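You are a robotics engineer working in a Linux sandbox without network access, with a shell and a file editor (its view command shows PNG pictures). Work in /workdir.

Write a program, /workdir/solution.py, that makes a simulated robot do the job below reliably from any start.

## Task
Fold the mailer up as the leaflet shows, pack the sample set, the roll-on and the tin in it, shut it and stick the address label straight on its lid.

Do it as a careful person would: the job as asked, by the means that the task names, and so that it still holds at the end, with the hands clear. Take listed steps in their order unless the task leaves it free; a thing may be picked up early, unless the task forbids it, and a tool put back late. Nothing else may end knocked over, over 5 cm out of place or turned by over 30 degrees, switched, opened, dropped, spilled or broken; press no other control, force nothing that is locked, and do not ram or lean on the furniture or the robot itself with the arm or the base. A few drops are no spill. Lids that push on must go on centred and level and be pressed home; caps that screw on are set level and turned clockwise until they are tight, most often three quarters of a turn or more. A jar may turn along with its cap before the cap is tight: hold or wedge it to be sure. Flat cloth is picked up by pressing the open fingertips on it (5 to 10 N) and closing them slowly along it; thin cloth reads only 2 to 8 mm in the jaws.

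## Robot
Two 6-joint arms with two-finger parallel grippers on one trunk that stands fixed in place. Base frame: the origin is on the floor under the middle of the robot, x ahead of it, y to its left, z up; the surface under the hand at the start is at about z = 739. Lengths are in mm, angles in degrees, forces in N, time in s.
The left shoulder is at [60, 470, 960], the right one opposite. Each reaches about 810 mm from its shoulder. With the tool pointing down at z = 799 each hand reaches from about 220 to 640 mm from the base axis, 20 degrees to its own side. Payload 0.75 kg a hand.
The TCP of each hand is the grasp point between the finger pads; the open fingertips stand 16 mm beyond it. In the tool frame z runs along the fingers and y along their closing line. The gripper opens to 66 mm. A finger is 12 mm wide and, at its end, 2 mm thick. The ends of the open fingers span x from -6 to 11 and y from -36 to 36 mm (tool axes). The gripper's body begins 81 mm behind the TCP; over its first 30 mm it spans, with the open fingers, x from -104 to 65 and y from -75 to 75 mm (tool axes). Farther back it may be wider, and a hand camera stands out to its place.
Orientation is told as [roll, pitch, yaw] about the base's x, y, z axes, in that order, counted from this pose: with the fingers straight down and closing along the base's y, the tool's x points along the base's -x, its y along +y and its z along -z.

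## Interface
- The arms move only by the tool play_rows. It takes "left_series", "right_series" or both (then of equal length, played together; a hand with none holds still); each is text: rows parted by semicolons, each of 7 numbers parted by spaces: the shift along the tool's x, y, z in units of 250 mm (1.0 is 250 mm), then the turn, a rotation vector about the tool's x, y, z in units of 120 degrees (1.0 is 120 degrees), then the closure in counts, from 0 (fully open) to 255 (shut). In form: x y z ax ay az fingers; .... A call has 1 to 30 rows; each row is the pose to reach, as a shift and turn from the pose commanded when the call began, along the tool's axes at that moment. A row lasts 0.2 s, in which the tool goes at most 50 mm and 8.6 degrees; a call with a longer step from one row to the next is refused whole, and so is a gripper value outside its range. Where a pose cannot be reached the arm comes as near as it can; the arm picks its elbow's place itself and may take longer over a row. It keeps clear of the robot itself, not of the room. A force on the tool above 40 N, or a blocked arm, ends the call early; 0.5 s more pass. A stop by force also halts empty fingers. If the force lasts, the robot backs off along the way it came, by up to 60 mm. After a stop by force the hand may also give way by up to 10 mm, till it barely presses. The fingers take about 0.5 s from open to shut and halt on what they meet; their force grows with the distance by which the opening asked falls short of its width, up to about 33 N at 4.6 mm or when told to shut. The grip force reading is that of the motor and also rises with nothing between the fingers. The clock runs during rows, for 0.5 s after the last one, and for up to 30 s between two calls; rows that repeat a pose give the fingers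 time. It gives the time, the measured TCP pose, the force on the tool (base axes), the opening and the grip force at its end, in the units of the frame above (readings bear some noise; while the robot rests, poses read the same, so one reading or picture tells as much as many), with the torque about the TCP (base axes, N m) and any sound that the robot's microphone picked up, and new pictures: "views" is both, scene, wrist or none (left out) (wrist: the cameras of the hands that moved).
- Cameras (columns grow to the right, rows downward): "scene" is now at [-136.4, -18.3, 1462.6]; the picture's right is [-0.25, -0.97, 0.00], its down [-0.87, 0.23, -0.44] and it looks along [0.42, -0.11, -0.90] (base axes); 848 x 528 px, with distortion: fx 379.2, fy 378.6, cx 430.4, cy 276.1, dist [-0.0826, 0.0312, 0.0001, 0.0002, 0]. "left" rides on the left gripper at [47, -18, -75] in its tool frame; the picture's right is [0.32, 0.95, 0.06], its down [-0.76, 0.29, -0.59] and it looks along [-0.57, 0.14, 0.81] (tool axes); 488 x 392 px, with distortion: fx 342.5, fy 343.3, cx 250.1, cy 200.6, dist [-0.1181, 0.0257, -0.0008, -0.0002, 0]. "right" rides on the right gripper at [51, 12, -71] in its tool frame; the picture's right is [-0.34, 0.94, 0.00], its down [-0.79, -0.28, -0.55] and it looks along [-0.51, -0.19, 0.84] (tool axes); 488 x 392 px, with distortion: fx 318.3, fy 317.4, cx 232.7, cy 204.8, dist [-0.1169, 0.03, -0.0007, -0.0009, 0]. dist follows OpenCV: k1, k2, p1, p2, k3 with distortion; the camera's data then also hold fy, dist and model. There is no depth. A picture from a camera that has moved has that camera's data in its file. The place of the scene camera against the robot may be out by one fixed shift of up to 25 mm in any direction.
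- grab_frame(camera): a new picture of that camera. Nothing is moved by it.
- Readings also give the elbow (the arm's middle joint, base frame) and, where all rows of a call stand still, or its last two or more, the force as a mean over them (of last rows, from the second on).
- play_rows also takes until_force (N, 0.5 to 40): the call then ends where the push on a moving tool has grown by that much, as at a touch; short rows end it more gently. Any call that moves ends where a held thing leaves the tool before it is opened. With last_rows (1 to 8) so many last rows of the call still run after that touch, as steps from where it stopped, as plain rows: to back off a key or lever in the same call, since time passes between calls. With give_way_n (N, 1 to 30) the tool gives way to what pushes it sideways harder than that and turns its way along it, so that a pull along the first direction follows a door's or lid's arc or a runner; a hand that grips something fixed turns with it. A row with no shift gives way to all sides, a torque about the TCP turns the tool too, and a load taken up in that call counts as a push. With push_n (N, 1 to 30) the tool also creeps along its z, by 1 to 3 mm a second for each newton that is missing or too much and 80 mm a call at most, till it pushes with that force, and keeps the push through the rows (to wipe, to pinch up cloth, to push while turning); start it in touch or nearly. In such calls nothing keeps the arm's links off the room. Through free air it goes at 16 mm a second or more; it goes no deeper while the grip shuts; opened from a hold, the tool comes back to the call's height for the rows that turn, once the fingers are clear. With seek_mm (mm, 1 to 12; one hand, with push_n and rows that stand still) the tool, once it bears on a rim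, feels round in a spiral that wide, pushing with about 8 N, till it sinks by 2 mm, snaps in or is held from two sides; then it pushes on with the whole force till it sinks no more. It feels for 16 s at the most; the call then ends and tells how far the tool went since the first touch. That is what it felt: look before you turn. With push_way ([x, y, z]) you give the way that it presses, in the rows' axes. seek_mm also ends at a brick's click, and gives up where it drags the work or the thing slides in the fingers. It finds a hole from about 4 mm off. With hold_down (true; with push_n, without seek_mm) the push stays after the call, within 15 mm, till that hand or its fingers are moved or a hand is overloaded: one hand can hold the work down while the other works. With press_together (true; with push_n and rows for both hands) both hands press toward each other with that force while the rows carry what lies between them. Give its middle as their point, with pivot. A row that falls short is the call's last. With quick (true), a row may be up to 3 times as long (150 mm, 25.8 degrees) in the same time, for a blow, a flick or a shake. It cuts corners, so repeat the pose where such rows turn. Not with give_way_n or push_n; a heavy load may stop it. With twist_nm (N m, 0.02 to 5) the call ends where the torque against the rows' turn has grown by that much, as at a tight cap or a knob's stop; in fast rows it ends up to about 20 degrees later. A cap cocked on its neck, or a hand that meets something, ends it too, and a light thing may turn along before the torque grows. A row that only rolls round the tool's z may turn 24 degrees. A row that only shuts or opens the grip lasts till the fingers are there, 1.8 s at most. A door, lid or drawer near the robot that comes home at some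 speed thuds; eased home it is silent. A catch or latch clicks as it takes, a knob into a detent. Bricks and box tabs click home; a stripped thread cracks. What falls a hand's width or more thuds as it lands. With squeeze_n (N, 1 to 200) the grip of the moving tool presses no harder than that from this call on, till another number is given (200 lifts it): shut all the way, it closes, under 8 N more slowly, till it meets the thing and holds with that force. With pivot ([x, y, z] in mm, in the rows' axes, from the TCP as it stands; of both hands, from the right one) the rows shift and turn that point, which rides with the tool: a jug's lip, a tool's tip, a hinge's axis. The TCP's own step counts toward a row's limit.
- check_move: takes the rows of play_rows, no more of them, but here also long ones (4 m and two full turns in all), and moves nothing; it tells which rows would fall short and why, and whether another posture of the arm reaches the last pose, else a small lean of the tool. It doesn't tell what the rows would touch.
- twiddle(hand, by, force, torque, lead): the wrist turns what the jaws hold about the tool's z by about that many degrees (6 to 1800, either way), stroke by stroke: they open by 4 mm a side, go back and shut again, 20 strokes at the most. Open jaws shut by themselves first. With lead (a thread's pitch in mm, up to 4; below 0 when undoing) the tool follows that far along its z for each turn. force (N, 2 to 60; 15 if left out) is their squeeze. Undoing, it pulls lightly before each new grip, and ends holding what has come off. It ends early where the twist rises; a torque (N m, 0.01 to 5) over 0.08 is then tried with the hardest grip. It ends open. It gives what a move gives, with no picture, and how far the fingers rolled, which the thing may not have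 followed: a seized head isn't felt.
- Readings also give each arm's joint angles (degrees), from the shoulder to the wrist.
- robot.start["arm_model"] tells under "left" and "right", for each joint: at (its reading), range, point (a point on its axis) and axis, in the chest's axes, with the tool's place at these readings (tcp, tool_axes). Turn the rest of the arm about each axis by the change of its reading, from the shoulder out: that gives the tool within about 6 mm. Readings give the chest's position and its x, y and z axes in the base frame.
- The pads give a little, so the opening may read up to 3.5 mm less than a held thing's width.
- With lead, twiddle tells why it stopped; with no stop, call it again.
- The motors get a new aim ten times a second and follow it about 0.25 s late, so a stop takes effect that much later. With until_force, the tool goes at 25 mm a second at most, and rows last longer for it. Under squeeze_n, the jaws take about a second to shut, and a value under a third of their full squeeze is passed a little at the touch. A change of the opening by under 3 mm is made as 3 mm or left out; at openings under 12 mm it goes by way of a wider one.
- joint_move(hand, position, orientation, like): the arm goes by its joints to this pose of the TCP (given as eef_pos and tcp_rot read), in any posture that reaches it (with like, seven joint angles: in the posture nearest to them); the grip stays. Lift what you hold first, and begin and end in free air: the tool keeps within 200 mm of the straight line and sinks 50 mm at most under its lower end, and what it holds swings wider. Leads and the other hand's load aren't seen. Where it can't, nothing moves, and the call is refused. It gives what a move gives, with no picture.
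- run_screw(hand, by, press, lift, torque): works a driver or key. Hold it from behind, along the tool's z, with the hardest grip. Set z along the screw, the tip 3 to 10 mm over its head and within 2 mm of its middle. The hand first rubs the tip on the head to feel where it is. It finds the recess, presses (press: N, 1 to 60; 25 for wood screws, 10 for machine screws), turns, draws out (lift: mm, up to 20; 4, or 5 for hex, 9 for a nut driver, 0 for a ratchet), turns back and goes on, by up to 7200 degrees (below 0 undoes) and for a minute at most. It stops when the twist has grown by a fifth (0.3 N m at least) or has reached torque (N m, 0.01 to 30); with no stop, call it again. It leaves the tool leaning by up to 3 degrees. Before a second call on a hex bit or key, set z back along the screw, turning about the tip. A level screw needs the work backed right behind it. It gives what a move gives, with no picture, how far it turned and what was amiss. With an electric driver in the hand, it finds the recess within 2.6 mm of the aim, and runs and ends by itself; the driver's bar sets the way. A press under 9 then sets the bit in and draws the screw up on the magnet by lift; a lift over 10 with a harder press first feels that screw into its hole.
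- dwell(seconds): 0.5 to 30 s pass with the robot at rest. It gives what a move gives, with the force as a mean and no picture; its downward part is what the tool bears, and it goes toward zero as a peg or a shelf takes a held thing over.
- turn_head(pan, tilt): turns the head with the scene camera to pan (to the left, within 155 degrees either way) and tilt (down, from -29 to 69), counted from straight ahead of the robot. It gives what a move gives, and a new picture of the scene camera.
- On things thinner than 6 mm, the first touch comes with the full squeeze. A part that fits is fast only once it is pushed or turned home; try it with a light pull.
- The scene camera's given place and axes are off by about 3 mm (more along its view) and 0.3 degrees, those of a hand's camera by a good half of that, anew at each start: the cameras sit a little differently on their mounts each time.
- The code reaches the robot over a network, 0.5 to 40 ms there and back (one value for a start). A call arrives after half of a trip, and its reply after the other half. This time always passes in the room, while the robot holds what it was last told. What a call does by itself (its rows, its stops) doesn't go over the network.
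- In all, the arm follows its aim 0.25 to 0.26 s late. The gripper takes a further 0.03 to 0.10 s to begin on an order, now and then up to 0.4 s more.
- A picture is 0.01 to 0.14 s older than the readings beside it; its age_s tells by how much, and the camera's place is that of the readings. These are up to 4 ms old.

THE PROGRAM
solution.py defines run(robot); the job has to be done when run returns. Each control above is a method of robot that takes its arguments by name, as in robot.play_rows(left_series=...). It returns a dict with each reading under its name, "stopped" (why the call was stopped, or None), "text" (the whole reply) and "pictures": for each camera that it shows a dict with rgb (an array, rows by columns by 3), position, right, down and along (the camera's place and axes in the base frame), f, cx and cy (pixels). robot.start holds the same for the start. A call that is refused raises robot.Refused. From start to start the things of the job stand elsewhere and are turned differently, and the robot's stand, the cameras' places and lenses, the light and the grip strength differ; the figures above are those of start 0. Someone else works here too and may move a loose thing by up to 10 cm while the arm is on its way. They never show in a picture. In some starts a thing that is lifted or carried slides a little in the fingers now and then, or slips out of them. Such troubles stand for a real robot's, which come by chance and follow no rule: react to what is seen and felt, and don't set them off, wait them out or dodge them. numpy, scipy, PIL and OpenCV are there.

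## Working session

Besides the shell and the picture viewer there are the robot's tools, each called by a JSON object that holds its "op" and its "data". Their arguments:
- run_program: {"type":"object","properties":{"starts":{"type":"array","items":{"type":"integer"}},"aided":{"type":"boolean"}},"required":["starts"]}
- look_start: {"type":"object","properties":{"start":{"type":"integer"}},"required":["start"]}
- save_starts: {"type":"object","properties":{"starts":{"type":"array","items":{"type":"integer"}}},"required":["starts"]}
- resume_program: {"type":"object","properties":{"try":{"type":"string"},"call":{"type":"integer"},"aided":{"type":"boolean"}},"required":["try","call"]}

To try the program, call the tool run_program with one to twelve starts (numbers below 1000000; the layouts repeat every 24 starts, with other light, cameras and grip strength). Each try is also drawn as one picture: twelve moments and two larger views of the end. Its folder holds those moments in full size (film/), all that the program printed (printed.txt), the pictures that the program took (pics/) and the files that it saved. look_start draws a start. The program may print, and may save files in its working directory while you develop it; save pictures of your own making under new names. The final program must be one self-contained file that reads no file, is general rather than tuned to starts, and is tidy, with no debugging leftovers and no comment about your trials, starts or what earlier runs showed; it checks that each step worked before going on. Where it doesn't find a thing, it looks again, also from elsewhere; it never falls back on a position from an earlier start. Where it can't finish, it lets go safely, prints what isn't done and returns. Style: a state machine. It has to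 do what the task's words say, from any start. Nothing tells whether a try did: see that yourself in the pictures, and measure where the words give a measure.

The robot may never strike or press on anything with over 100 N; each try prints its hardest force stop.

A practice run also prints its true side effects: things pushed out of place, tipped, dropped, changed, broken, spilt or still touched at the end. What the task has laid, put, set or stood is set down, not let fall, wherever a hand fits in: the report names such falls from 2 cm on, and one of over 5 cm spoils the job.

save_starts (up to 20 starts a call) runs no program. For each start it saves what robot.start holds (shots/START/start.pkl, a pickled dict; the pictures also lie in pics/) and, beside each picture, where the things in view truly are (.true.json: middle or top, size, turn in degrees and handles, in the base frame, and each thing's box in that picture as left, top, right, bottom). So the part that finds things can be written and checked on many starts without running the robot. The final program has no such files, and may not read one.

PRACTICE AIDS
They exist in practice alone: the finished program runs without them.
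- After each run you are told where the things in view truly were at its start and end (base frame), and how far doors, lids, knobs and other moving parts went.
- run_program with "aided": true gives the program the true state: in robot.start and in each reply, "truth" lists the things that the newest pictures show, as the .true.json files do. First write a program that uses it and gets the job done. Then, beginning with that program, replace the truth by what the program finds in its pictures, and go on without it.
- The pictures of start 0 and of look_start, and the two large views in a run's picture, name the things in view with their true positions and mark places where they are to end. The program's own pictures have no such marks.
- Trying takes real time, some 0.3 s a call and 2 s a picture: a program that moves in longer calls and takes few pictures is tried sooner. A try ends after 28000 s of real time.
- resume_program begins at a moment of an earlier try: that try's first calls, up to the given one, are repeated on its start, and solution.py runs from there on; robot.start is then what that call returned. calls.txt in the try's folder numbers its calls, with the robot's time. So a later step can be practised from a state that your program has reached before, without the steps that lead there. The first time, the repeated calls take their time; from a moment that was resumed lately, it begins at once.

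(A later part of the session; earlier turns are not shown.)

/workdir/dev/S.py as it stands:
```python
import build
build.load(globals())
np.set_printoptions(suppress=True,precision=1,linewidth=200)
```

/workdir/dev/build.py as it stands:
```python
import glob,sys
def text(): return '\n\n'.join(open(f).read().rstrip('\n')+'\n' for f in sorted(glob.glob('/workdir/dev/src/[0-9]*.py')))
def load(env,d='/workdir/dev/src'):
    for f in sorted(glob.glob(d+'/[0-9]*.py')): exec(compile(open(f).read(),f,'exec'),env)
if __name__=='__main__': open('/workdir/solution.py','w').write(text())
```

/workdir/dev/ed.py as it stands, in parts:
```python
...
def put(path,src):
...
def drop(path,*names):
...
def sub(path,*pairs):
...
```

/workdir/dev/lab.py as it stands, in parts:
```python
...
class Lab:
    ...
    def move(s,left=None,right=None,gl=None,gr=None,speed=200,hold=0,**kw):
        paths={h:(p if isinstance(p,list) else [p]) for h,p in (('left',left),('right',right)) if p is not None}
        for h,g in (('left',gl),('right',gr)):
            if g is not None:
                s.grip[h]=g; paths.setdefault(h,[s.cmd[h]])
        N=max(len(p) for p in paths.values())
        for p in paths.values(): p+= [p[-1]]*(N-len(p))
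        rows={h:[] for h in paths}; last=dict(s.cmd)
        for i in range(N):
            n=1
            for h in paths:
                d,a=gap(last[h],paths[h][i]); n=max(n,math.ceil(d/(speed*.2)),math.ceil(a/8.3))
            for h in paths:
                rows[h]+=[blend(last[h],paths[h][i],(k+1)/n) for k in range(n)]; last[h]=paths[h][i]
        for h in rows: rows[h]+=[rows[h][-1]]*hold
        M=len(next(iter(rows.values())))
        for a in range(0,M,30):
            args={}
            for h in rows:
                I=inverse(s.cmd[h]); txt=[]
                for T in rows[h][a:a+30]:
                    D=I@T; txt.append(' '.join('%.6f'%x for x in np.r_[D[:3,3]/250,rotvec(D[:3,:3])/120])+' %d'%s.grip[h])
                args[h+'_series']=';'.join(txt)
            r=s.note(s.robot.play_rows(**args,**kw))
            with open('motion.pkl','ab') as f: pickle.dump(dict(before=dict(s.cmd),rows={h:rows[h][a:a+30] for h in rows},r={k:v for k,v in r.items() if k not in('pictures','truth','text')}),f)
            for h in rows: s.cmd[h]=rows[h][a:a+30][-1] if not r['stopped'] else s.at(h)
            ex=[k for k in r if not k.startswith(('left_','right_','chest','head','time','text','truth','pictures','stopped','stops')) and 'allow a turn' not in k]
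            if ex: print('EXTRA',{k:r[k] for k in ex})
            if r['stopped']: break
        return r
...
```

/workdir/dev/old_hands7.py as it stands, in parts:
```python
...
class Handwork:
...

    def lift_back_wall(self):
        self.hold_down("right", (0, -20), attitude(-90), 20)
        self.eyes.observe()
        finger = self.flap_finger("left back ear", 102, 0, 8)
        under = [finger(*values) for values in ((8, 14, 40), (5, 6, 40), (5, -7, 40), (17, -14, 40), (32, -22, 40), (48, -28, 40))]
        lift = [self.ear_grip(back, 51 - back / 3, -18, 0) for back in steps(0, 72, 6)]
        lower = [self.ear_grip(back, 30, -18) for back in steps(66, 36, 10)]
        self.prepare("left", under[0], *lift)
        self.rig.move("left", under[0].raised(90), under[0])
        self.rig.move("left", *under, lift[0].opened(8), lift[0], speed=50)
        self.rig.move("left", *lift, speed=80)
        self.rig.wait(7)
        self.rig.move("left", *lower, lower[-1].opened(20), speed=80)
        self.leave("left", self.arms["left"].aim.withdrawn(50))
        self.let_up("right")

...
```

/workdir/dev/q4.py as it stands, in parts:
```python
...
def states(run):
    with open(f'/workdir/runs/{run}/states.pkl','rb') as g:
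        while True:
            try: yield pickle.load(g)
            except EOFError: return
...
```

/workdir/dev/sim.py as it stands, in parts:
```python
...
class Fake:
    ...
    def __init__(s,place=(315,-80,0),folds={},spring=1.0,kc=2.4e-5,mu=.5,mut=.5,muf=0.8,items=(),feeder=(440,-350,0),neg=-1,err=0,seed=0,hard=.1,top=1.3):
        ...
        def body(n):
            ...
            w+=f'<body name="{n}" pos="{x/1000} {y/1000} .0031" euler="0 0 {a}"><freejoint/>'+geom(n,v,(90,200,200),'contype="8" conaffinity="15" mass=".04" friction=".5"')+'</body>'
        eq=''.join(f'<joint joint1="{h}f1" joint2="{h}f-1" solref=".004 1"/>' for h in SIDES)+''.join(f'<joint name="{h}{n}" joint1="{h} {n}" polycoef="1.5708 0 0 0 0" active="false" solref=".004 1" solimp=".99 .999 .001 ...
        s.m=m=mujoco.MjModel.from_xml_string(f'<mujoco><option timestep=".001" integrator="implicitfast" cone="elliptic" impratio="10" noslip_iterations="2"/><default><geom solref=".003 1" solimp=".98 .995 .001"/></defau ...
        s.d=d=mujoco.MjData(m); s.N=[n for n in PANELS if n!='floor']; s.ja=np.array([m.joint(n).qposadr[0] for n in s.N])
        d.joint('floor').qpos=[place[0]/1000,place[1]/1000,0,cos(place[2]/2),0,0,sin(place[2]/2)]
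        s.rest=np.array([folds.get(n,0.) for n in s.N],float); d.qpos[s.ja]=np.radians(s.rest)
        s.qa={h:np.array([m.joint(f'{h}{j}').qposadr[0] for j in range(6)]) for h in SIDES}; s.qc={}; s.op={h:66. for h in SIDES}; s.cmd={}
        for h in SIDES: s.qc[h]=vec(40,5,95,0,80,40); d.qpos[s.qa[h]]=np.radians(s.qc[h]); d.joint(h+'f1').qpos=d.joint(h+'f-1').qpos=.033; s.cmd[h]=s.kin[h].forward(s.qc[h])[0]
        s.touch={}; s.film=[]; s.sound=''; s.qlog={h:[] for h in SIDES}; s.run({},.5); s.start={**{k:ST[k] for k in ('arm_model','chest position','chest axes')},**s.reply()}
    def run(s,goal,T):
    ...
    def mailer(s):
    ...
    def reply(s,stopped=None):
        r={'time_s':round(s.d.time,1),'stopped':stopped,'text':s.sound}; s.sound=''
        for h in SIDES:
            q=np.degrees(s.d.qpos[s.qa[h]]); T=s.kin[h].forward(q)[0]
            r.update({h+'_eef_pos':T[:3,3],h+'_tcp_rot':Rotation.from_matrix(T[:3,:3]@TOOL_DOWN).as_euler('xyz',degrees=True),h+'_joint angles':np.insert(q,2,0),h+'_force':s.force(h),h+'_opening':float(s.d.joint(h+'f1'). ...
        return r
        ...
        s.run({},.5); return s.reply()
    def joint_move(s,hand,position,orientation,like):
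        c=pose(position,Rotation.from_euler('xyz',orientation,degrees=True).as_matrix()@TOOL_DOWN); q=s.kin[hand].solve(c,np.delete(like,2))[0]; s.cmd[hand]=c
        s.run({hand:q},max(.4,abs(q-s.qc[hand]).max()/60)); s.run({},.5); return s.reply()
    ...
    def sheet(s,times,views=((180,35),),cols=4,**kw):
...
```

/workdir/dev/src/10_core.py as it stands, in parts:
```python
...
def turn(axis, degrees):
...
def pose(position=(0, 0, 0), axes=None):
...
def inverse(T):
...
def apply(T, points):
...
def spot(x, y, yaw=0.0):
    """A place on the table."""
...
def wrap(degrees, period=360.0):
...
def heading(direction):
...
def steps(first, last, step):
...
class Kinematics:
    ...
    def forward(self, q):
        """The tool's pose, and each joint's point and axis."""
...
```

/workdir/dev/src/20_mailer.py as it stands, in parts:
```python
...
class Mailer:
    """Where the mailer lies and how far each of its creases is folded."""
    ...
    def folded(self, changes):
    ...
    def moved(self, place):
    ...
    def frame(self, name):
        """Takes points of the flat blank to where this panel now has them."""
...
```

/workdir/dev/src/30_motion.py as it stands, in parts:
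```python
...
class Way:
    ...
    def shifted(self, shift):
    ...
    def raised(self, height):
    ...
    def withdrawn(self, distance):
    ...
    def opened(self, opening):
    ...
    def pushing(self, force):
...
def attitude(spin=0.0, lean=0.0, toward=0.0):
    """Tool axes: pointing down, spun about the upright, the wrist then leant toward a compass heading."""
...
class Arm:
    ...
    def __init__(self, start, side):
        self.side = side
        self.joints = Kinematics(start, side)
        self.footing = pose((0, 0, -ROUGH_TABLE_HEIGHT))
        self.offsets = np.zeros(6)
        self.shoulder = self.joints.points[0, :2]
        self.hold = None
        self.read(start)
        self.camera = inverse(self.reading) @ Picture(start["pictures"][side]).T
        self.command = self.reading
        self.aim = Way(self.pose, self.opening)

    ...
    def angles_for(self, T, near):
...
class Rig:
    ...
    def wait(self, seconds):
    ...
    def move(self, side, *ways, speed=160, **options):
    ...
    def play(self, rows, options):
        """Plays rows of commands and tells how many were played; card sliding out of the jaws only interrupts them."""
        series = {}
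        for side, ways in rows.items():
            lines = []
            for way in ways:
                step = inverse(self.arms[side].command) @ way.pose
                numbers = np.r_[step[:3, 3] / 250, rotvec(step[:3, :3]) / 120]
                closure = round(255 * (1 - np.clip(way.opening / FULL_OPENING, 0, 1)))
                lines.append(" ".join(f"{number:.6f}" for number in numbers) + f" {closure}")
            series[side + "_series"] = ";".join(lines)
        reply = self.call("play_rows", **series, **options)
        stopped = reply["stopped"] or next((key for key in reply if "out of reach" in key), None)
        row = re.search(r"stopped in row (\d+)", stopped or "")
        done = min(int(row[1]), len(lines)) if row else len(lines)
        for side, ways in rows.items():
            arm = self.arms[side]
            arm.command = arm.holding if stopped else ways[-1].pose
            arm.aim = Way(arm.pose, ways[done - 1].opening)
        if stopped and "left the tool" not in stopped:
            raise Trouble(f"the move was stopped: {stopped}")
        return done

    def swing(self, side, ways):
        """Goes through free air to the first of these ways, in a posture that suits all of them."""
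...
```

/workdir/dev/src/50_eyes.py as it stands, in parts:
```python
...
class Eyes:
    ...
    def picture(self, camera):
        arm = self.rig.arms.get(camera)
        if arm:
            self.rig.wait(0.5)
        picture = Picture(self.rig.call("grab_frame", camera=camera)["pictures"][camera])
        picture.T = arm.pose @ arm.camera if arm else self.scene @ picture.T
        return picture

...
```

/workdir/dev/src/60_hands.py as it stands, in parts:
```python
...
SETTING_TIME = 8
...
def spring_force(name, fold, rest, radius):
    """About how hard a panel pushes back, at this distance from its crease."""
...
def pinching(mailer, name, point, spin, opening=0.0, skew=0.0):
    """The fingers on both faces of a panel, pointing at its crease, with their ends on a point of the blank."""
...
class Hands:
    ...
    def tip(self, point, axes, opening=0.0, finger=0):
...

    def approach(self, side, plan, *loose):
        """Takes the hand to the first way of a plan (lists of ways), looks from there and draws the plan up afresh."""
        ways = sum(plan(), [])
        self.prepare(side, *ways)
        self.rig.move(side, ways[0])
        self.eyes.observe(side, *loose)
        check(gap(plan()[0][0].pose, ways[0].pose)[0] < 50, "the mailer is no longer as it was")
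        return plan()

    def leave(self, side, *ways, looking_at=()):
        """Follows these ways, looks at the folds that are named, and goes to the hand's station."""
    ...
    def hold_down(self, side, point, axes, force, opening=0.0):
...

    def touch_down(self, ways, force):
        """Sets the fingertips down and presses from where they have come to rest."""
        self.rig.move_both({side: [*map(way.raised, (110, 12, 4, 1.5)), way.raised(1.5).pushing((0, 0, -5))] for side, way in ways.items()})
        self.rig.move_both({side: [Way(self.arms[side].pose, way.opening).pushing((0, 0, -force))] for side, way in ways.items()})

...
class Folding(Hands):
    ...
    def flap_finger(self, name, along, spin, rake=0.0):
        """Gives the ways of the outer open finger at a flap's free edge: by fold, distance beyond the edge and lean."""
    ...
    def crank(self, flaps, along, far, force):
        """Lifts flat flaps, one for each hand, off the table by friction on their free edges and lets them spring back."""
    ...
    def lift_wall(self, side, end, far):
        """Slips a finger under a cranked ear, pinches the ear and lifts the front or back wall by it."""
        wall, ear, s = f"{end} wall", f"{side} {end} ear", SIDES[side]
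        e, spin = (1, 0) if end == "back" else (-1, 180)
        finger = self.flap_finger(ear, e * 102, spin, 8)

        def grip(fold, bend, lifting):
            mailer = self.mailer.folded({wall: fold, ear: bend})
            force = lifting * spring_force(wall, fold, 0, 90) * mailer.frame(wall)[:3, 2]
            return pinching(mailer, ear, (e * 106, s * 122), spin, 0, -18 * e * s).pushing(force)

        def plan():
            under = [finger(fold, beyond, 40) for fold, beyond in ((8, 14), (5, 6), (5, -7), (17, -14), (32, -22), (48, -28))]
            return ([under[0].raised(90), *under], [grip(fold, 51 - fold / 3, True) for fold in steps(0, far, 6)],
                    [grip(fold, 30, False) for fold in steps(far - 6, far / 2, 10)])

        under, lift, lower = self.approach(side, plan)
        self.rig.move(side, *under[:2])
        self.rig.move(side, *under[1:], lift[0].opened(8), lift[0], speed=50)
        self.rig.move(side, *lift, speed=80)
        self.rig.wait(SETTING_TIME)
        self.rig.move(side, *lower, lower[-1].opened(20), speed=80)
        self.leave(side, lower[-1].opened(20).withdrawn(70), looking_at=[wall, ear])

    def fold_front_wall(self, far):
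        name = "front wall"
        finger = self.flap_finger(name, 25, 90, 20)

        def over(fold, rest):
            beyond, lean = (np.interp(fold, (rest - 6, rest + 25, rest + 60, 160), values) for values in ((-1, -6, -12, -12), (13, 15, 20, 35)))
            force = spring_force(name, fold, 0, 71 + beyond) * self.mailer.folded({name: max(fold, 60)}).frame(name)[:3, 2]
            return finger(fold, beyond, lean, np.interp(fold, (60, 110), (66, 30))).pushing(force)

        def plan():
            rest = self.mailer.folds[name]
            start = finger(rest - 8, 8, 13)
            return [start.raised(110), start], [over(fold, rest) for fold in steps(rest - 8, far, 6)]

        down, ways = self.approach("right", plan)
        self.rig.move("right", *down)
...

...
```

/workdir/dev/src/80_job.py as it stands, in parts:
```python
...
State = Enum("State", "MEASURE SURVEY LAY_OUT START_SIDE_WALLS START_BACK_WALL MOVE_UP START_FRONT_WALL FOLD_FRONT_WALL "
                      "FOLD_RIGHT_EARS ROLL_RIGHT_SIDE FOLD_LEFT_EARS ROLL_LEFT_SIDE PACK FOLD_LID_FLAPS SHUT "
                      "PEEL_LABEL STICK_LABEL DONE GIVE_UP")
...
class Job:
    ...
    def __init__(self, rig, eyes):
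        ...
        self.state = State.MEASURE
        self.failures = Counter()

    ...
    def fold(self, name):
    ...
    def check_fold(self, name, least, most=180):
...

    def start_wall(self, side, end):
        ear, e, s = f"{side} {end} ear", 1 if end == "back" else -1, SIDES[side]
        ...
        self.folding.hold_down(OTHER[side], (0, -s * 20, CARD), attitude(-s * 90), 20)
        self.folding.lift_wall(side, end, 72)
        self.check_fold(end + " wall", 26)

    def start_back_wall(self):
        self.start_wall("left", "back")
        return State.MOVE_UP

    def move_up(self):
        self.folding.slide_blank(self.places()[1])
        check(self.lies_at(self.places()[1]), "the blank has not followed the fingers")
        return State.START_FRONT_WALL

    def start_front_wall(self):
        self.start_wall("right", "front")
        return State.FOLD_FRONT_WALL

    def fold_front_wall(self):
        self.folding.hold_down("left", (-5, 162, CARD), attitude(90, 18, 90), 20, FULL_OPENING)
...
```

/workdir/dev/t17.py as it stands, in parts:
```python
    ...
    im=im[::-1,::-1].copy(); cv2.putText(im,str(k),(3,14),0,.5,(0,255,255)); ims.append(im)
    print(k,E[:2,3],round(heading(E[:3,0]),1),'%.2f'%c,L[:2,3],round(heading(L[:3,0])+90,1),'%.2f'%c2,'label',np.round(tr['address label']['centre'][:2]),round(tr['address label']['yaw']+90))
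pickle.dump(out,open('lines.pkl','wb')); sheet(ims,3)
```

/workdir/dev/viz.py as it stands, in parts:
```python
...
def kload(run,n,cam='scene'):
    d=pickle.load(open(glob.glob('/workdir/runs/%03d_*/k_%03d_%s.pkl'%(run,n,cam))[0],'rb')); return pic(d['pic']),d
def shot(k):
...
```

```bash
cd /workdir/dev; df -h /workdir | tail -1; du -sh ../runs; cp harness.py old_harness7.py
cat > harness.py <<'EOF'
# tracing and truth stand-ins (development only)
from S import *
import sys, pickle, time
def short(n): return ''.join(w[0] for w in n.split()) if ' ' in n else n
def showp(P): return '(%.0f %.0f y%.0f'%(*P[:2,3],round(heading(P[:3,0]))+0.)+(' t%.0f)'%np.degrees(np.arccos(P[2,2])) if P[2,2]<.9996 else ')')
def show(M): return showp(M.place)+' '+' '.join('%s:%.0f'%(short(n),a) for n,a in M.folds.items() if abs(a)>1.5)
def iv(v): return ','.join('%.0f'%x for x in np.round(v)+0.)
def caller(skip=('30_motion','harness')):
    f=sys._getframe(1)
    while f.f_back and (any(s in f.f_code.co_filename for s in skip) or f.f_code.co_name in('each','<lambda>','<listcomp>','<dictcomp>','approach','leave','prepare')): f=f.f_back
    return '%s:%d'%(f.f_code.co_name,f.f_lineno)
class TRig(Rig):
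    def __init__(s,robot):
        s.n=0; s.truth={}; s.tz=None; s.last={}; s.quiet=False; s.local=type(robot).__name__=='Fake'; s.W=np.eye(4); super().__init__(robot); s.note(robot.start)
    def note(s,r):
        for t in r.get('truth',[]): s.truth[t['name']]=dict(t,n=s.n)
        if s.tz is None and 'mailer' in s.truth: s.tz=s.truth['mailer']['centre'][2]-1.5
    def real(s):
        if s.local: return s.robot.mailer()
        m=s.truth['mailer']; M=Mailer(s.W@pose(vec(*m['centre'])-(0,0,s.tz+1.5),turn('z',m['yaw']+90)@turn('x',m['tilt'])))
        for n,t in s.truth.items():
            if 'now' in t and n[7:] in PANELS: M.folds[n[7:]]=t['now']
        return M
    keep=None; was={}
    def call(s,c,**a):
        if not s.local:
            with open('states.pkl','ab') as g: pickle.dump(dict(n=s.n,arms=s.arms,truth=s.truth,tz=s.tz,W=s.W,clicks=s.clicks,keep=s.keep() if s.keep else None),g)
        try: r=super().call(c,**a)
        except Refusal as e: print('\n   REFUSED',caller(),str(e)[:200],end=''); raise
        s.n+=1; s.note(r)
        if s.quiet and not r.get('stopped') or c=='grab_frame' or c=='dwell' and a['seconds']<1 and not r.get('heard'): return r
        o='  %d %.0fs %s'%(s.n,r.get('time_s',0),caller()); M=s.real() if s.local or 'mailer' in s.truth else None
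        if M is not None:
            now={'place':showp(M.place),**{short(n):'%s:%.0f'%(short(n),round(v)+0.) for n,v in M.folds.items()}}
            for n in (*GOODS,'address label'):
                if n in s.truth: t=s.truth[n]; now[n]='%s(%s y%.0f t%.0f)'%(n[:4],iv(apply(s.W,t['centre'])-(0,0,s.tz)),t['yaw'],t['tilt'])
            o+=' '+' '.join(v for k,v in now.items() if s.last.get(k,k+':0')!=v); s.last=now
        if s.local: o+=' | '+' '.join('%s=%.0f'%kv for kv in s.robot.touch.items() if kv[1]>.05 and not abs(kv[1]-s.was.get(kv[0],0))<.35*kv[1]); s.was=dict(s.robot.touch); o=o+' '+r['text']; s.robot.touch={}
        else:
            ex={k:r[k] for k in r if not k.startswith(('left_','right_','chest','head','time','text','truth','pictures','stops','stopped')) and 'allow a turn' not in k}
            if ex: o+=' '+str(ex)
        if r.get('stopped'): o+=' (left tool)' if 'left the tool' in r['stopped'] else ' STOPPED '+r['stopped'][:90]
        if c=='joint_move': o+=' q '+iv(s.arms[a['hand']].q)
        print('\n'+o,end=''); return r
    split=0; after=None
    def move_both(s,paths,*a,**k):
        n=max(map(len,paths.values()))
        if s.split and n>s.split+1:
            for i in range(0,n,s.split):
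                s.move_both({h:p[i:i+s.split] or p[-1:] for h,p in paths.items()},*a,**k)
                if s.after: s.after(list(paths)[0])
            return
        try: super().move_both(paths,*a,**k)
        finally:
            if not s.quiet:
                for h in paths: arm=s.arms[h]; print(' [%s lag %s F %s o%.0f]'%(h[0].upper(),iv(arm.lag),iv(arm.force),arm.opening),end='')
def flatten(M): return M.moved(spot(*M.place[:2,3],heading(M.place[:3,0])))
class TEyes(Eyes):
    cheat=True
    def picture(s,camera):
        P=super().picture(camera); r=s.rig; d=dict(r.reply['pictures'][camera]); d['rgb']=cv2.imencode('.png',d['rgb'])[1]; P.id='k_%03d_%s.pkl'%(r.n,camera)
        pickle.dump(dict(pic=d,T=P.T,cam=camera,truth=dict(r.truth),W=r.W,tz=r.tz,by=caller(('30_motion','harness','50_eyes')),mailer=(s.mailer.place,s.mailer.folds),arms={h:dict(pose=a.pose,q=a.q,opening=a.opening,points=apply(a.footing,a.joints.forward(a.q+a.offsets)[1])) for h,a in r.arms.items()}),open(P.id,'wb'))
        s.ids=getattr(s,'ids',[])+[P.id]; return P
    def calibrate_arms(s):
        s.rig.quiet=True
        try: super().calibrate_arms()
        finally: s.rig.quiet=False
    def sight_blank(s,side):
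        r=super().sight_blank(side); print('\n# sights',side,len(r),end=''); s.gauge=True; return r
    def observe(s,side=None,*loose):
        r=s.rig; prior=s.mailer; s.ids=[]; n0=r.n
        if getattr(s,'gauge',0) and 'mailer' in r.truth: r.W=np.eye(4); r.W=pose((*(prior.place-r.real().place)[:2,3],0)); s.gauge=False; print('\n# gauge',iv(r.W[:2,3]),end='')
        t=time.process_time()
        try: M=super().observe(side,*loose)
        finally:
            T=r.real() if 'mailer' in r.truth else None; fresh=[n for n in PANELS if r.truth.get('mailer '+n,{}).get('n',-1)>n0]; by=caller(('30_motion','harness','50_eyes'))
            with open('obs.pkl','ab') as g: pickle.dump(dict(n=r.n,by=by,ids=s.ids,prior=(prior.place,prior.folds),loose=loose,true=T and (T.place,T.folds),fresh=fresh),g)
        o='\n# %d %s'%(r.n,by)
        if T:
            d=inverse(T.place)@M.place; o+=' '+showp(T.place)+' '+' '.join('%s:%.0f'%(short(n),T.folds[n]) for n in PANELS if n in loose or n in fresh and abs(T.folds[n]-prior.folds[n])>4)
            o+=' ERR '+iv([*d[:2,3],heading(d[:3,0])])+' '+' '.join('%s%+.0f'%(short(n),M.folds[n]-T.folds[n]) for n in fresh if abs(M.folds[n]-T.folds[n])>5)
            if s.cheat: s.mailer=flatten(T).folded({n:prior.folds[n] for n in PANELS if n not in fresh})
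        else: o+=' '+showp(M.place)+' '+' '.join('%s:%.0f'%(short(n),M.folds[n]) for n in PANELS if n in loose or abs(M.folds[n]-prior.folds[n])>4)
        print(o,end=''); return s.mailer
    def search(s,solid,picture,grid,*a):
        f=super().search(solid,picture,grid,*a); r=s.rig; n=next((n for n,g in GOODS.items() if (g.rim,g.foot,g.round)==(solid.rim,solid.foot,solid.round)),'address label'); o='\n# %s %s '%(picture.id[2:-4],n)
        if f: o+=showp(f.place)
        if f and n in r.truth: t=r.truth[n]; o+=' ERR '+iv([*(f.place[:2,3]-apply(r.W,t['centre'])[:2]),0 if f.round else wrap(heading(f.place[:3,0])-t['yaw']-90*(n not in GOODS),180)])
        print(o,end=''); return f
class LocalEyes(Eyes):
    def picture(s,c): return None
    def observe(s,*a): s.mailer=flatten(s.rig.real()); return s.mailer
    def seek(s,name,solid,grid=None):
        b=s.rig.robot.d.body(name); return replace(solid,place=spot(*b.xpos[:2]*1000,heading(b.xmat.reshape(3,3)[:,0])))
    def search(s,solid,*a): return s.seek(next(n for n,g in GOODS.items() if g.rim==solid.rim),solid)
class TJob(Job):
    until=None
    def step(s):
        if s.state.name==s.until: s.state=State.DONE; return
        s.rig.keep=lambda:dict(eyes={k:v for k,v in s.eyes.__dict__.items() if k!='rig'},state=s.state.name,job={k:v for k,v in s.__dict__.items() if k not in('rig','eyes','state','failures','until') and not isinstance(v,Hands)})
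        print('\n## %d %.0fs %s '%(s.rig.n,s.rig.reply.get('time_s',0),s.state.name),end=''); super().step()
    def recover(s): print('#! recover',end=''); super().recover()
def start(robot,run=None,n=None):
    if run is None: rig=TRig(robot); return rig,TJob(rig,TEyes(rig))
    with open(f'/workdir/runs/{run}/states.pkl','rb') as g:
        while True:
            d=pickle.load(g)
            if d['n']==n: break
    rig=TRig.__new__(TRig); k=d.pop('keep'); rig.__dict__.update(d,robot=robot,reply=robot.start,last={},quiet=False,local=False); rig.note(robot.start)
    e=TEyes(rig); e.__dict__.update(k['eyes']); J=TJob(rig,e); J.__dict__.update(k['job']); J.state=State[k['state']]; return rig,J
def local(k=0,items=None,**kw):
    import sim,viz
    st,tr,tz=viz.shot(k); L=spot(*tr['address label']['centre'][:2],tr['address label']['yaw']+90); FD=L@spot(43,0)
    its=[(n,(items or {}).get(n[:1],(*tr[n]['centre'][:2],tr[n]['yaw'])),tr[n]['size']) for n in GOODS]
    f=sim.Fake(**{'place':(*tr['mailer']['centre'][:2],tr['mailer']['yaw']+90),'feeder':(*FD[:2,3],heading(FD[:3,0])),'items':its,**kw}); rig=TRig(f)
    for a in rig.arms.values(): a.aim=Way(a.pose,66)
    e=LocalEyes(rig); e.observe(); e.label=replace(LABEL,place=L); e.table_edge,e.leaflet=pickle.load(open('lines.pkl','rb'))[k]
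    e.goods={n:e.seek(n,replace(g,size=vec(*tr[n]['size'][:2]))) for n,g in GOODS.items()}
    return f,rig,TJob(rig,e)
def qrange(f):
    for h in SIDES: q=np.array(f.qlog[h]); print('\n',h,q.min(0).round(),q.max(0).round(),'min|j5|',abs(q[:,4]).min().round(),end='')
def qs(arm,ways,seed=(0,50,0),every=1):
    import copy
    a=copy.copy(arm); a.joints=copy.copy(arm.joints); a.joints.range=arm.joints.range.copy(); a.joints.range[[3,5]]=(-999,999); q=vec(45,35,85,*seed); o=[]
    for i,w in enumerate(ways):
        q,m=a.angles_for(w.pose,q)
        if i%every==0 or i==len(ways)-1: o.append(iv(q)+('!%.0f'%m if m>1 else ''))
    print(arm.side,'  '.join(o))
EOF
cat > l1.py <<'EOF'
# usage: l1.py "kwargs" "code" [sheet args]
from harness import *
def F(**k):
    return {n:k[short(n)] for n in PANELS if short(n) in k}
W=dict(fw=95,bw=95); E=dict(W,fw=90.5,bw=90.5,lfe=82,lbe=82,rfe=82,rbe=82); SD=dict(low=2,lwt=7,liw=14,row=2,rwt=7,riw=14)
L=dict(E,lfe=90,lbe=90,low=90,lwt=90,liw=90); B=dict(L,rfe=90,rbe=90,row=90,rwt=90,riw=90); PK=dict(s=(527,152,90),t=(527,70,0),r=(582,150,90))
kw=eval('dict(%s)'%sys.argv[1]); split=kw.pop('split',0); quiet=kw.pop('quiet',0)
f,rig,J=local(**kw); rig.split=split; rig.quiet=quiet; H=J.folding; C=J.carrying; O=H.eyes.observe
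def setf(**k):
    for n,a in F(**k).items(): i=f.N.index(n); f.rest[i]=a; f.d.qpos[f.ja[i]]=np.radians(a)
    O()
def go(a,b): J.state=State[a]; J.until=b; J.run()
import S; S.TRIES=1
try: exec(sys.argv[2])
except Trouble as e: print('\nTROUBLE',e)
print('\nEND %.0fs'%f.d.time,show(f.mailer()),*[n[0]+iv(f.d.body(n).xpos*1000) for n in GOODS],end=''); qrange(f); print()
if quiet: print(' '.join('%s=%.0f'%kv for kv in f.touch.items()))
if len(sys.argv)>3: T=lambda a,b,n=8:np.linspace(a,b,n); eval('f.sheet(%s)'%sys.argv[3])
EOF
sed -i "s/for k in ('arm_model','chest position','chest axes')}/for k in ('arm_model','chest position','chest axes','pictures')}/; s/'text':s.sound}/'text':s.sound,'heard':s.sound*2}/" sim.py
time python3 l1.py "k=0,place=(395,40,0),folds=F(bw=35,lbe=20,**SD),items=PK" "go('START_FRONT_WALL','ROLL_RIGHT_SIDE')" | cut -c1-190
```

```text
/dev/vda        252G  3.0G   79G   4% /
1.6G	../runs

## 0 0s START_FRONT_WALL 
  1 2s hold_down:92 (395 40 y0) fw:-1 bw:29 lid:-1 lwt:7 liw:14 lbe:20 rwt:7 riw:14 | leaflet:tf=0  q 28,-3,111,0,72,117
  2 6s touch_down:98 fw:1 low:1 row:1 | L.f+:floor=9 L.f-:floor=10  [L lag -1,1,-2 F 0,1,17 o-0]
  3 7s touch_down:99 low:2 | L.f+:floor=22 L.f-:floor=24  [L lag 0,0,0 F 1,2,41 o-0]
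  4 8s crank:170  |   q 33,1,108,11,65,29
  5 9s crank:170  |   [R lag 0,0,-1 F 0,0,0 o66]
  6 11s crank:171  | R.f-:table=15  [R lag -2,-1,-1 F 0,-2,15 o66]
  7 13s crank:172 row:2 | R.f-:table=36 R.f-:rfe=15  [R lag 0,-4,0 F 0,-8,1 o66]
  8 15s crank:173 fw:0 lfe:2 rfe:46 | R.f-:table=8  [R lag -2,-2,-3 F 2,-6,5 o66]
  9 16s crank:174 fw:1 lfe:0 row:1 rfe:19 | R.f-:rfe=6  [R lag 0,-1,-1 F 0,0,0 o66]
  10 17s crank:176  |   [R lag 0,0,1 F 0,0,0 o66]
  11 19s crank:176  |   [R lag 0,0,0 F 0,0,0 o66]
  12 20s release:86 fw:-1 low:0 row:0 |   [L lag 0,0,0 F 0,0,0 o-0]
  13 24s release:88  |   [L lag 0,0,0 F 0,0,0 o-0]
  14 24s hold_down:92  |   q 27,-3,112,0,72,117
  15 28s touch_down:98 fw:0 low:1 | L.f+:floor=7 L.f-:floor=9  [L lag -1,1,-2 F -1,2,16 o-0]
  16 29s touch_down:99 fw:1 low:2 row:1 | L.f+:floor=18 L.f-:floor=19  [L lag 0,0,0 F -1,2,38 o-0]
  17 32s lift_wall:194 (395 39 y0) |   q 18,1,115,-134,-66,-5
  18 33s lift_wall:194  |   [R lag 0,0,0 F 0,0,0 o66]
  19 35s lift_wall:195  |   [R lag -2,0,-1 F 0,0,0 o66]
  20 37s lift_wall:196 fw:7 low:4 rfe:55 | R.f+:rfe=3 R.d405:deck=57  STOPPED force [R lag 0,0,0 F -2,-40,55 o23]START_FRONT_WALL: the move was stopped: force
#! recover
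  21 38s release:86 (396 40 y-1) fw:2 low:1 row:0 rfe:49 | L.f+:floor=11 L.f-:floor=12 R.d405:deck=7 R.f+:rfe=1  [L lag 0,0,1 F 0,1,1 o-0]
  22 42s release:88 (397 47 y-2 t7) fw:0 bw:32 low:0 rfe:31 | R.d405:deck=5 L.f+:floor=2 R.f+:rfe=1 leaflet:tf=1  [L lag 0,0,0 F 0,0,0 o-0]
  23 43s release:86 (395 46 y-2 t4) fw:-1 bw:29 rfe:26 | R.d405:deck=13 leaflet:tf=1 R.f+:rfe=39 R.f-:rfe=40  [R lag 0,-3,-3 F 1,-3,7 o39]
  24 45s release:88 (395 46 y-2) | R.d405:deck=7  [R lag -1,-1,-7 F 0,0,0 o39]
END 45s (395 46 y-2) bw:29 lwt:7 liw:14 lbe:20 rwt:7 riw:14 rfe:26 s522,154,0 r573,152,0 t527,70,0
 left [27. -5. 64. -0. 55. 40.] [ 55.  52. 112.   0.  80. 145.] min|j5| 55.0
 right [  18.  -10.   94. -135.  -66.  -71.] [ 56.  35. 138.  13.  80.  48.] min|j5| 16.0
real	0m8.204s
user	0m7.986s
sys	0m0.169s
```

```bash
cd /workdir/dev; python3 - <<'EOF'
from ed import *
put('60_hands.py','''    def lift_wall(self, side, end):
        """Slips a finger under a cranked ear, pinches the ear and lifts the front or back wall by it."""
        wall, ear, s = f"{end} wall", f"{side} {end} ear", SIDES[side]
        e, spin, lean, skew, far, last_bend = (1, 0, 40, 18, 72, 27) if end == "back" else (-1, 180, 28, -4, 52, 60)
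        finger = self.flap_finger(ear, e * 102, spin, -8)

        def grip(fold, lifting):
            mailer = self.mailer.folded({wall: fold, ear: np.interp(fold, (0, far), (91 - lean, last_bend)) if lifting else last_bend})
            force = lifting * spring_force(wall, fold, 0, 90) * mailer.frame(wall)[:3, 2]
            return pinching(mailer, ear, (e * 106, s * 122), spin, 0, -skew * e * s).pushing(force)

        def plan():
            under = [finger(fold, beyond, lean) for fold, beyond in ((8, 14), (5, 6), (5, -7), (17, -14), (32, -22), (88 - lean, -28))]
            return ([under[0].raised(90), *under], [grip(fold, True) for fold in steps(0, far, 6)],
                    [grip(fold, False) for fold in steps(far - 6, far / 2, 10)])

        under, lift, lower = self.approach(side, plan)
        self.rig.move(side, *under[:2])
        self.rig.move(side, *under[1:], lift[0].opened(8), lift[0], speed=50)
        self.rig.move(side, *lift, speed=80)
        self.rig.wait(SETTING_TIME)
        self.rig.move(side, *lower, lower[-1].opened(20), speed=80)
        self.leave(side, lower[-1].opened(20).withdrawn(70), looking_at=[wall, ear])
''')
sub('80_job.py','lift_wall(side, end, 72)','lift_wall(side, end)','self.check_fold(end + " wall", 26)','self.check_fold(end + " wall", 26 if end == "back" else 12)')
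sub('60_hands.py','self.flap_finger(ear, e * 102, spin, -8)','self.flap_finger(ear, e * 102, spin, 8)')
EOF
time python3 l1.py "k=0,place=(395,40,0),folds=F(bw=35,lbe=20,**SD),items=PK" "go('START_FRONT_WALL','ROLL_RIGHT_SIDE')" | cut -c1-190 | tail -n +19 | grep -v -e release -e touch_down -e hold_down
```

```text
  17 32s lift_wall:194 (395 39 y0) |   q 24,1,110,-148,-67,9
  18 34s lift_wall:194  |   [R lag 0,0,0 F 0,0,0 o66]
  19 35s lift_wall:195  |   [R lag -1,0,-1 F 0,0,0 o66]
  20 38s lift_wall:196 (396 39 y0) fw:0 low:1 lfe:1 rfe:63 | R.f+:rfe=38 R.f-:rfe=48  [R lag 1,-1,0 F 6,5,-3 o3]
  21 41s lift_wall:197 (395 39 y0) fw:53 low:4 lfe:-4 rfe:60 |   [R lag 1,0,-1 F 1,2,2 o3]
  22 49s lift_wall:198 low:1 lfe:-2 |  
  23 51s lift_wall:199 fw:26 low:6 lfe:0 rfe:51 |   [R lag -1,0,0 F 0,-1,0 o20]
  24 52s lift_wall:200 fw:24 rfe:33 | R.f+:rfe=1  [R lag 0,0,0 F 0,0,0 o20]
  25 54s lift_wall:200  |   [R lag 0,0,0 F 0,0,0 o20]
## 25 54s FOLD_FRONT_WALL 
  31 65s fold_front_wall:216  |   q 33,-7,120,13,47,-66
  32 68s fold_front_wall:216  |   [R lag 0,0,-1 F 0,0,0 o66]
  33 69s fold_front_wall:217  |   [R lag 0,-1,-1 F 0,0,0 o66]
  34 75s fold_front_wall:218 (406 38 y3) fw:96 bw:30 low:1 lwt:2 row:-3 | L.f+:low=23 L.f-:low=32 R.f+:fw=22 L.f+:lwt=16  [R lag -41,23,2 F -13,-8,8 o30]
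  35 83s fold_front_wall:219 (411 40 y3) fw:94 bw:33 low:0 lwt:4 row:-1 | L.f+:lwt=11 L.f-:low=14 L.f+:low=12 
  36 86s fold_front_wall:221 (410 40 y3) fw:54 bw:32 lwt:3 row:0 | R.f+:fw=9  [R lag -2,1,1 F 0,0,0 o30]
  37 88s fold_front_wall:221 (408 40 y3) bw:31 lwt:4 | L.f+:lwt=6 L.f-:low=11  [R lag 0,0,0 F 0,0,0 o30]FOLD_FRONT_WALL: the front wall stands at 54 degrees
#! recover
END 94s (407 40 y3) fw:54 bw:31 lwt:7 liw:14 lbe:20 rwt:7 riw:14 rfe:33 s519,156,0 r566,155,0 t527,70,0
 left [17. -9. 64. -0. 31. 40.] [ 55.  52. 118.  31.  80. 145.] min|j5| 31.0
 right [  18.  -14.   69. -148.  -87.  -66.] [ 68.  54. 127.  13.  80.  48.] min|j5| 27.0
real	0m20.599s
user	0m20.609s
sys	0m0.105s
```

```bash
cd /workdir/runs; grep -l -e start_front_wall -e "'front wall'" 0[12]*/exp.py 03[0-2]*/exp.py | tr '\n' ' '; for r in $(grep -l start_front_wall 0*/exp.py | cut -d/ -f1); do echo; echo "== $r"; cut -c1-260 $r/exp.py | tail -n +2; grep -e crank -e 'each' $r/out.txt | tail -9 | cut -c1-170; done
```

```text
019_start0/exp.py 020_start0/exp.py 021_start0/exp.py 023_start0/exp.py 024_start0/exp.py 025_start0/exp.py 032_start0/exp.py 
== 019_start0
H.slide_blank(pose((305,-65,0))); O()
H.crank_pair('inner wall',0); O(); H.crank_pair('back ear',88); O()
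if H.mailer.folds['left back ear']<6: raise Trouble('ear')
H.lift_back_wall(); O(); H.slide_blank(pose((405,55,0))); O()
H.start_front_wall(); O()
if H.mailer.folds['front wall']<6: raise Trouble('fw')
H.fold_front_wall(); O()
14 20s each:90 (309 -71 0 y-1.0 t0) [L lag -2,-5,2 F -3,5,2 o66] [R lag -2,-10,0 F -10,-19,20 o66]
15 22s each:90 (310 -72 0 y-1.0 t0) lwt:20 liw:20 rwt:21 riw:20 [L lag -3,-1,-1 F 0,6,-1 o66] [R lag -2,0,-1 F 0,-6,-1 o66]
17 23s each:90 (311 -71 0 y-1.0 t0) lwt:3 liw:4 rwt:4 riw:4 [L lag -1,1,-1 F 1,-1,1 o66] [R lag -1,1,0 F 1,1,2 o66]
18 25s crank_pair:207  [L lag 0,2,2 F 0,0,-3 o66] [R lag 0,0,0 F -1,0,-2 o66]
22 30s each:90  [L lag -1,2,-1 F 3,-1,12 o66] [R lag -3,-1,-1 F -1,-2,9 o66]
23 31s each:90 (312 -71 0 y-1.0 t0) [L lag 0,1,0 F -6,13,5 o66] [R lag 1,-2,0 F -5,-10,5 o66]
24 33s each:90 (313 -70 27 y-2.0 t1) [L lag 3,13,-14 F -5,20,1 o66] [R lag 0,-14,-9 F 1,-13,-4 o66]
26 35s each:90 (318 -68 0 y-4.0 t0) [L lag 2,-1,2 F 5,-7,-3 o66] [R lag 0,0,-2 F 0,1,3 o66]
27 37s crank_pair:207  [L lag -2,0,1 F 4,-4,0 o66] [R lag 0,0,1 F 4,3,0 o66]Traceback (most recent call last):

== 020_start0
H.start_side_walls(); O(); H.start_back_ear(); O()
if H.mailer.folds['left back ear']<6: raise Trouble('ear')
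H.lift_back_wall(); O(); H.slide_blank(pose((405,55,0))); O()
H.start_front_wall(); O()
if H.mailer.folds['front wall']<6: raise Trouble('fw')
H.fold_front_wall(); O()
29 42s each:90 lbe:17 [L lag 1,-2,3 F 5,-7,-2 o66]
59 108s each:90  [R lag -3,-1,1 F -1,-2,10 o66]
60 109s each:90  [R lag 12,-2,3 F -5,-8,2 o66]
61 110s each:90  {'right hand out of reach, approached as far as the arm can': 'row 4 (row 4: the arm would meet the other arm; short by 23.0 mm and 1.0 degrees)'} [R lag
    self.crank({"right": finger}, 55)
  File "/workdir/dev/src/60_hands.py", line 106, in crank
    each(arc, 100)
  File "/workdir/dev/src/60_hands.py", line 90, in each
S.Trouble: the move was stopped: right hand out of reach, approached as far as the arm can

== 021_start0
H.start_front_wall(); O()
if H.mailer.folds['front wall']<6: raise Trouble('fw')
rig.split=5; H.fold_front_wall(); O()
59 108s each:90  [R lag -3,-1,0 F 0,0,13 o66]
60 110s each:90  [R lag 7,-1,1 F -4,-3,0 o66]
61 111s each:90 (395 43 0 y2.0 t0) fw:8 {'right hand out of reach, approached as far as the arm can': 'row 5 (row 5: the arm would meet the other arm; short by 7.0 mm and
    self.crank({"right": finger}, 55)
  File "/workdir/dev/src/60_hands.py", line 107, in crank
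    each(arc, 100)
  File "/workdir/dev/src/60_hands.py", line 90, in each
S.Trouble: the move was stopped: right hand out of reach, approached as far as the arm can

== 023_start0
H.start_front_wall(); O()
if H.mailer.folds['front wall']<6: raise Trouble('fw')
rig.split=5; H.fold_front_wall(); O()
59 108s each:90  [R lag -3,-1,-1 F 0,0,12 o66]
60 110s each:90  [R lag -2,1,0 F -8,-8,2 o66]
61 112s each:90 (395 43 0 y2.0 t0) [R lag 16,-13,-12 F -6,-9,2 o66]
63 114s each:90  [R lag -1,-1,-1 F 1,3,2 o66]
```

```bash
cd /workdir/dev; python3 - <<'EOF'
from ed import *
sub('60_hands.py','def lift_wall(self, side, end)','def lift_back_wall(self)','    def fold_front_wall(self, far):','    def lift_front_wall(self):\n        pass\n\n    def fold_front_wall(self, far):')
put('60_hands.py','''    def lift_back_wall(self, far=80):
        """Slips a finger under the cranked left back ear, pinches the ear and lifts the back wall by it."""
        wall, ear = "back wall", "left back ear"
        finger = self.flap_finger(ear, 102, 0, 8)

        def grip(fold, bend, lifting):
            mailer = self.mailer.folded({wall: fold, ear: bend})
            force = lifting * spring_force(wall, fold, 0, 90) * mailer.frame(wall)[:3, 2]
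            return pinching(mailer, ear, (106, 122), 0, 0, -22).pushing(force)

        def plan():
            under = [finger(fold, beyond, 40) for fold, beyond in ((8, 14), (5, 6), (5, -7), (17, -14), (32, -22), (48, -28))]
            return ([under[0].raised(90), *under], [grip(fold, 51 - fold / 3, True) for fold in steps(0, far, 6)],
                    [grip(fold, 28, False) for fold in steps(far - 6, far - 38, 10)])

        under, lift, lower = self.approach("left", plan)
        self.rig.move("left", *under[:2])
        self.rig.move("left", *under[1:], lift[0].opened(8), lift[0], speed=50)
        self.rig.move("left", *lift, speed=80)
        self.rig.wait(SETTING_TIME)
        self.rig.move("left", *lower, lower[-1].opened(20), speed=80)
        self.leave("left", lower[-1].opened(20).withdrawn(70), looking_at=[wall, ear])
    def lift_front_wall(self, far=56):
        """Rocks the blank by its back wall, so that a finger gets under the front wall, and bends that wall up."""
        name, axes = "front wall", attitude(90, 18, 90)
        finger = self.flap_finger(name, 25, 90, 20)

        def rocking(degrees):
            point = apply(PANELS["back wall"].swing(self.mailer.folds["back wall"] - degrees), (118, 50, CARD + 2))
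            return self.tip(point, axes, FULL_OPENING, -1)

        self.approach("right", lambda: [[finger(8, 9, 18).raised(110), finger(8, 9, 18)]])
        self.approach("left", lambda: [[rocking(0).raised(70).shifted((-40, 60, 0)), rocking(0)]], "back wall")
        self.rig.move("right", finger(8, 9, 18))
        self.rig.move("left", rocking(-20), rocking(0), rocking(11), speed=60)
        self.rig.move("right", finger(8, -9, 18), speed=40)
        self.rig.move("left", rocking(0), rocking(-10), speed=25)
        self.touch_down({"left": self.tip((28, 50, CARD), axes)}, 24, 40)
        self.arms["left"].hold = Hold.PRESS
        self.rig.move("right", *(finger(fold, -9, 18) for fold in steps(8, far, 6)), speed=60)
        self.rig.wait(SETTING_TIME / 2)
        self.leave("right", finger(30, -4, 18), finger(15, 9, 18), finger(15, 9, 18).raised(90), looking_at=[name])
''')
sub('60_hands.py','def touch_down(self, ways, force):','def touch_down(self, ways, force, height=110):','(110, 12, 4, 1.5)','(height, 12, 4, 1.5)')
drop('80_job.py','start_wall')
put('80_job.py','''    def start_back_wall(self):
        if self.fold("left back ear") < 9:
            self.folding.hold_down("right", (48, -20, CARD), attitude(-90), 26)
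            self.folding.crank({"left": "left back ear"}, 76, 50, 10)
            self.check_fold("left back ear", 9)
        self.folding.hold_down("right", (0, -20, CARD), attitude(-90), 20)
        self.folding.lift_back_wall()
        self.check_fold("back wall", 30)
        return State.MOVE_UP
    def start_front_wall(self):
        self.folding.lift_front_wall()
        self.check_fold("front wall", 14)
        return State.FOLD_FRONT_WALL
''')
EOF
time python3 l1.py "k=0,place=(305,-65,0),folds=F(**SD),items=PK" "go('START_BACK_WALL','ROLL_RIGHT_SIDE')" | cut -c1-190 | tail -n +19 | grep -v -e release -e touch_down -e hold_down
```

```text
  17 30s lift_back_wall:193 fw:1 lid:-1 | R.f+:floor=19 R.f-:floor=18  q 25,-6,124,47,45,-2
  18 32s lift_back_wall:193  |   [L lag 0,0,-1 F 0,0,0 o66]
  19 33s lift_back_wall:194  |   [L lag -1,1,-2 F 0,0,0 o66]
  20 36s lift_back_wall:195 (305 -64 y0) lid:0 lbe:51 | L.f+:lbe=36 L.f-:lbe=34  [L lag -2,-1,-1 F -5,4,2 o3]
  21 40s lift_back_wall:196 (304 -64 y0) bw:80 lid:-2 low:2 lbe:24 | R.rail:lid=6  [L lag -1,0,-2 F 7,0,-1 o3]
  22 48s lift_back_wall:197 (303 -63 y0) lid:-1 low:1 |  
  23 50s lift_back_wall:198 (304 -63 y0) bw:37 lbe:26 |   [L lag 0,0,-1 F 0,0,0 o20]
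  24 52s lift_back_wall:199  |   [L lag 0,0,0 F 0,0,0 o20]
  25 54s lift_back_wall:199  |   [L lag 0,0,0 F 0,0,0 o20]
## 25 54s MOVE_UP 
  26 56s slide_blank:120 rbe:-1 |   q 40,6,100,0,74,40
  29 62s slide_blank:120  |   q 24,-5,114,0,71,24
  32 70s drag:107 (383 28 y1) | R.f+:row=24 R.f-:row=19  [L lag 3,6,0 F -1,0,3 o-0] [R lag -2,-2,0 F -3,-4,8 o-0]
  33 72s slide_blank:124  | L.f+:low=0 L.f-:low=2 R.f+:row=6 R.f-:row=2  [L lag 0,0,0 F 0,0,0 o-0] [R lag 0,0,0 F 0,0,0 o-0]MOVE_UP: the blank has not followed the fingers
#! recover
END 76s (383 28 y1) bw:37 lwt:7 liw:14 lbe:26 rwt:7 riw:14 s518,155,0 r568,154,0 t518,74,0
 left [  16.   -7.   70.   -1.   23. -159.] [ 55.  54. 126. 148.  80.  55.] min|j5| 23.0
 right [24. -6. 71. -0. 37. 24.] [ 58.  47. 115.   0.  80. 148.] min|j5| 37.0
real	0m26.872s
user	0m26.285s
sys	0m0.224s
```

```bash
cd /workdir/dev; sed -i 's/hold_down("right", (0, -20, CARD)/hold_down("right", (-10, -20, CARD)/' src/80_job.py; sed -i 's/muf=0.8/muf=1.0/' sim.py
time python3 l1.py "k=0,place=(395,40,0),folds=F(bw=42,lbe=26,**SD),items=PK" "go('START_FRONT_WALL','ROLL_RIGHT_SIDE')" | cut -c1-190 | grep -v -e release  -e hold_down
```

```text
## 0 0s START_FRONT_WALL 
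  1 3s lift_front_wall:210 (395 40 y0) bw:37 lid:-1 lwt:7 liw:14 lbe:26 rwt:7 riw:14 |   q 35,-9,123,10,42,-64
  2 5s lift_front_wall:210  |   [R lag 0,0,-1 F 0,0,0 o66]
  3 7s lift_front_wall:211  |   q 17,-6,117,19,65,99
  4 9s lift_front_wall:211  |   [L lag 0,0,-1 F 0,0,0 o66]
  5 10s lift_front_wall:212  |   [R lag -1,0,-1 F 0,0,0 o66]
  6 13s lift_front_wall:213 (396 40 y0 t11) fw:-1 bw:35 | L.f-:bw=1 R.f-:fw=0  [L lag 0,1,-1 F 0,0,0 o66]
  7 14s lift_front_wall:214 bw:36 | L.f-:bw=0 R.f-:fw=0  [R lag 0,0,-1 F 0,0,0 o66]
  8 15s lift_front_wall:215 (396 40 y0 t9) | R.f+:fw=0  [L lag 0,0,0 F 0,0,0 o66]
  9 17s touch_down:98 (396 39 y0) fw:18 bw:37 low:2 | R.f+:fw=2 L.f+:floor=10 L.f-:floor=12  [L lag -1,0,0 F -2,2,21 o-0]
  10 18s touch_down:99 fw:12 low:5 row:1 | L.f+:floor=22 L.f-:floor=24 R.f+:fw=5  [L lag 0,0,0 F -3,5,45 o-0]
  11 20s lift_front_wall:218 (396 40 y0) fw:11 low:6 | R.f+:fw=12  [R lag 0,0,1 F 0,0,0 o66]
  12 24s lift_front_wall:219  |  
  13 26s lift_front_wall:220  |   [R lag 0,0,1 F 0,0,0 o66]
  14 29s lift_front_wall:220  |   [R lag 0,0,0 F 0,0,0 o66]START_FRONT_WALL: the front wall stands at 11 degrees
#! recover
END 35s (396 40 y0) fw:11 bw:37 lwt:7 liw:14 lbe:26 rwt:7 riw:14 s523,153,0 r575,152,0 t527,70,0
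 left [17. -8. 72.  0. 40. 40.] [ 41.  46. 118.  22.  80. 122.] min|j5| 40.0
 right [ 35. -11.  76. -19.  29. -65.] [ 71.  45. 123.  10.  80.  40.] min|j5| 29.0
real	0m6.459s
user	0m6.509s
sys	0m0.094s
```

```bash
cd /workdir/dev; python3 l1.py "k=0,place=(395,40,0),folds=F(bw=42,lbe=26,**SD),items=PK,quiet=1" "go('START_FRONT_WALL','ROLL_RIGHT_SIDE')" "(12.5,13.5,15,16.5,17.5,18.2,18.6,19.2),views=((-90,2),),size=(350,260),scale=1.6,centre=(-60,0,50)" | tail -1
```

```text
L.f-:bw=1 R.f-:fw=0 R.f-:floor=0 R.f+:fw=12 L.f+:floor=23 L.f-:floor=27
```

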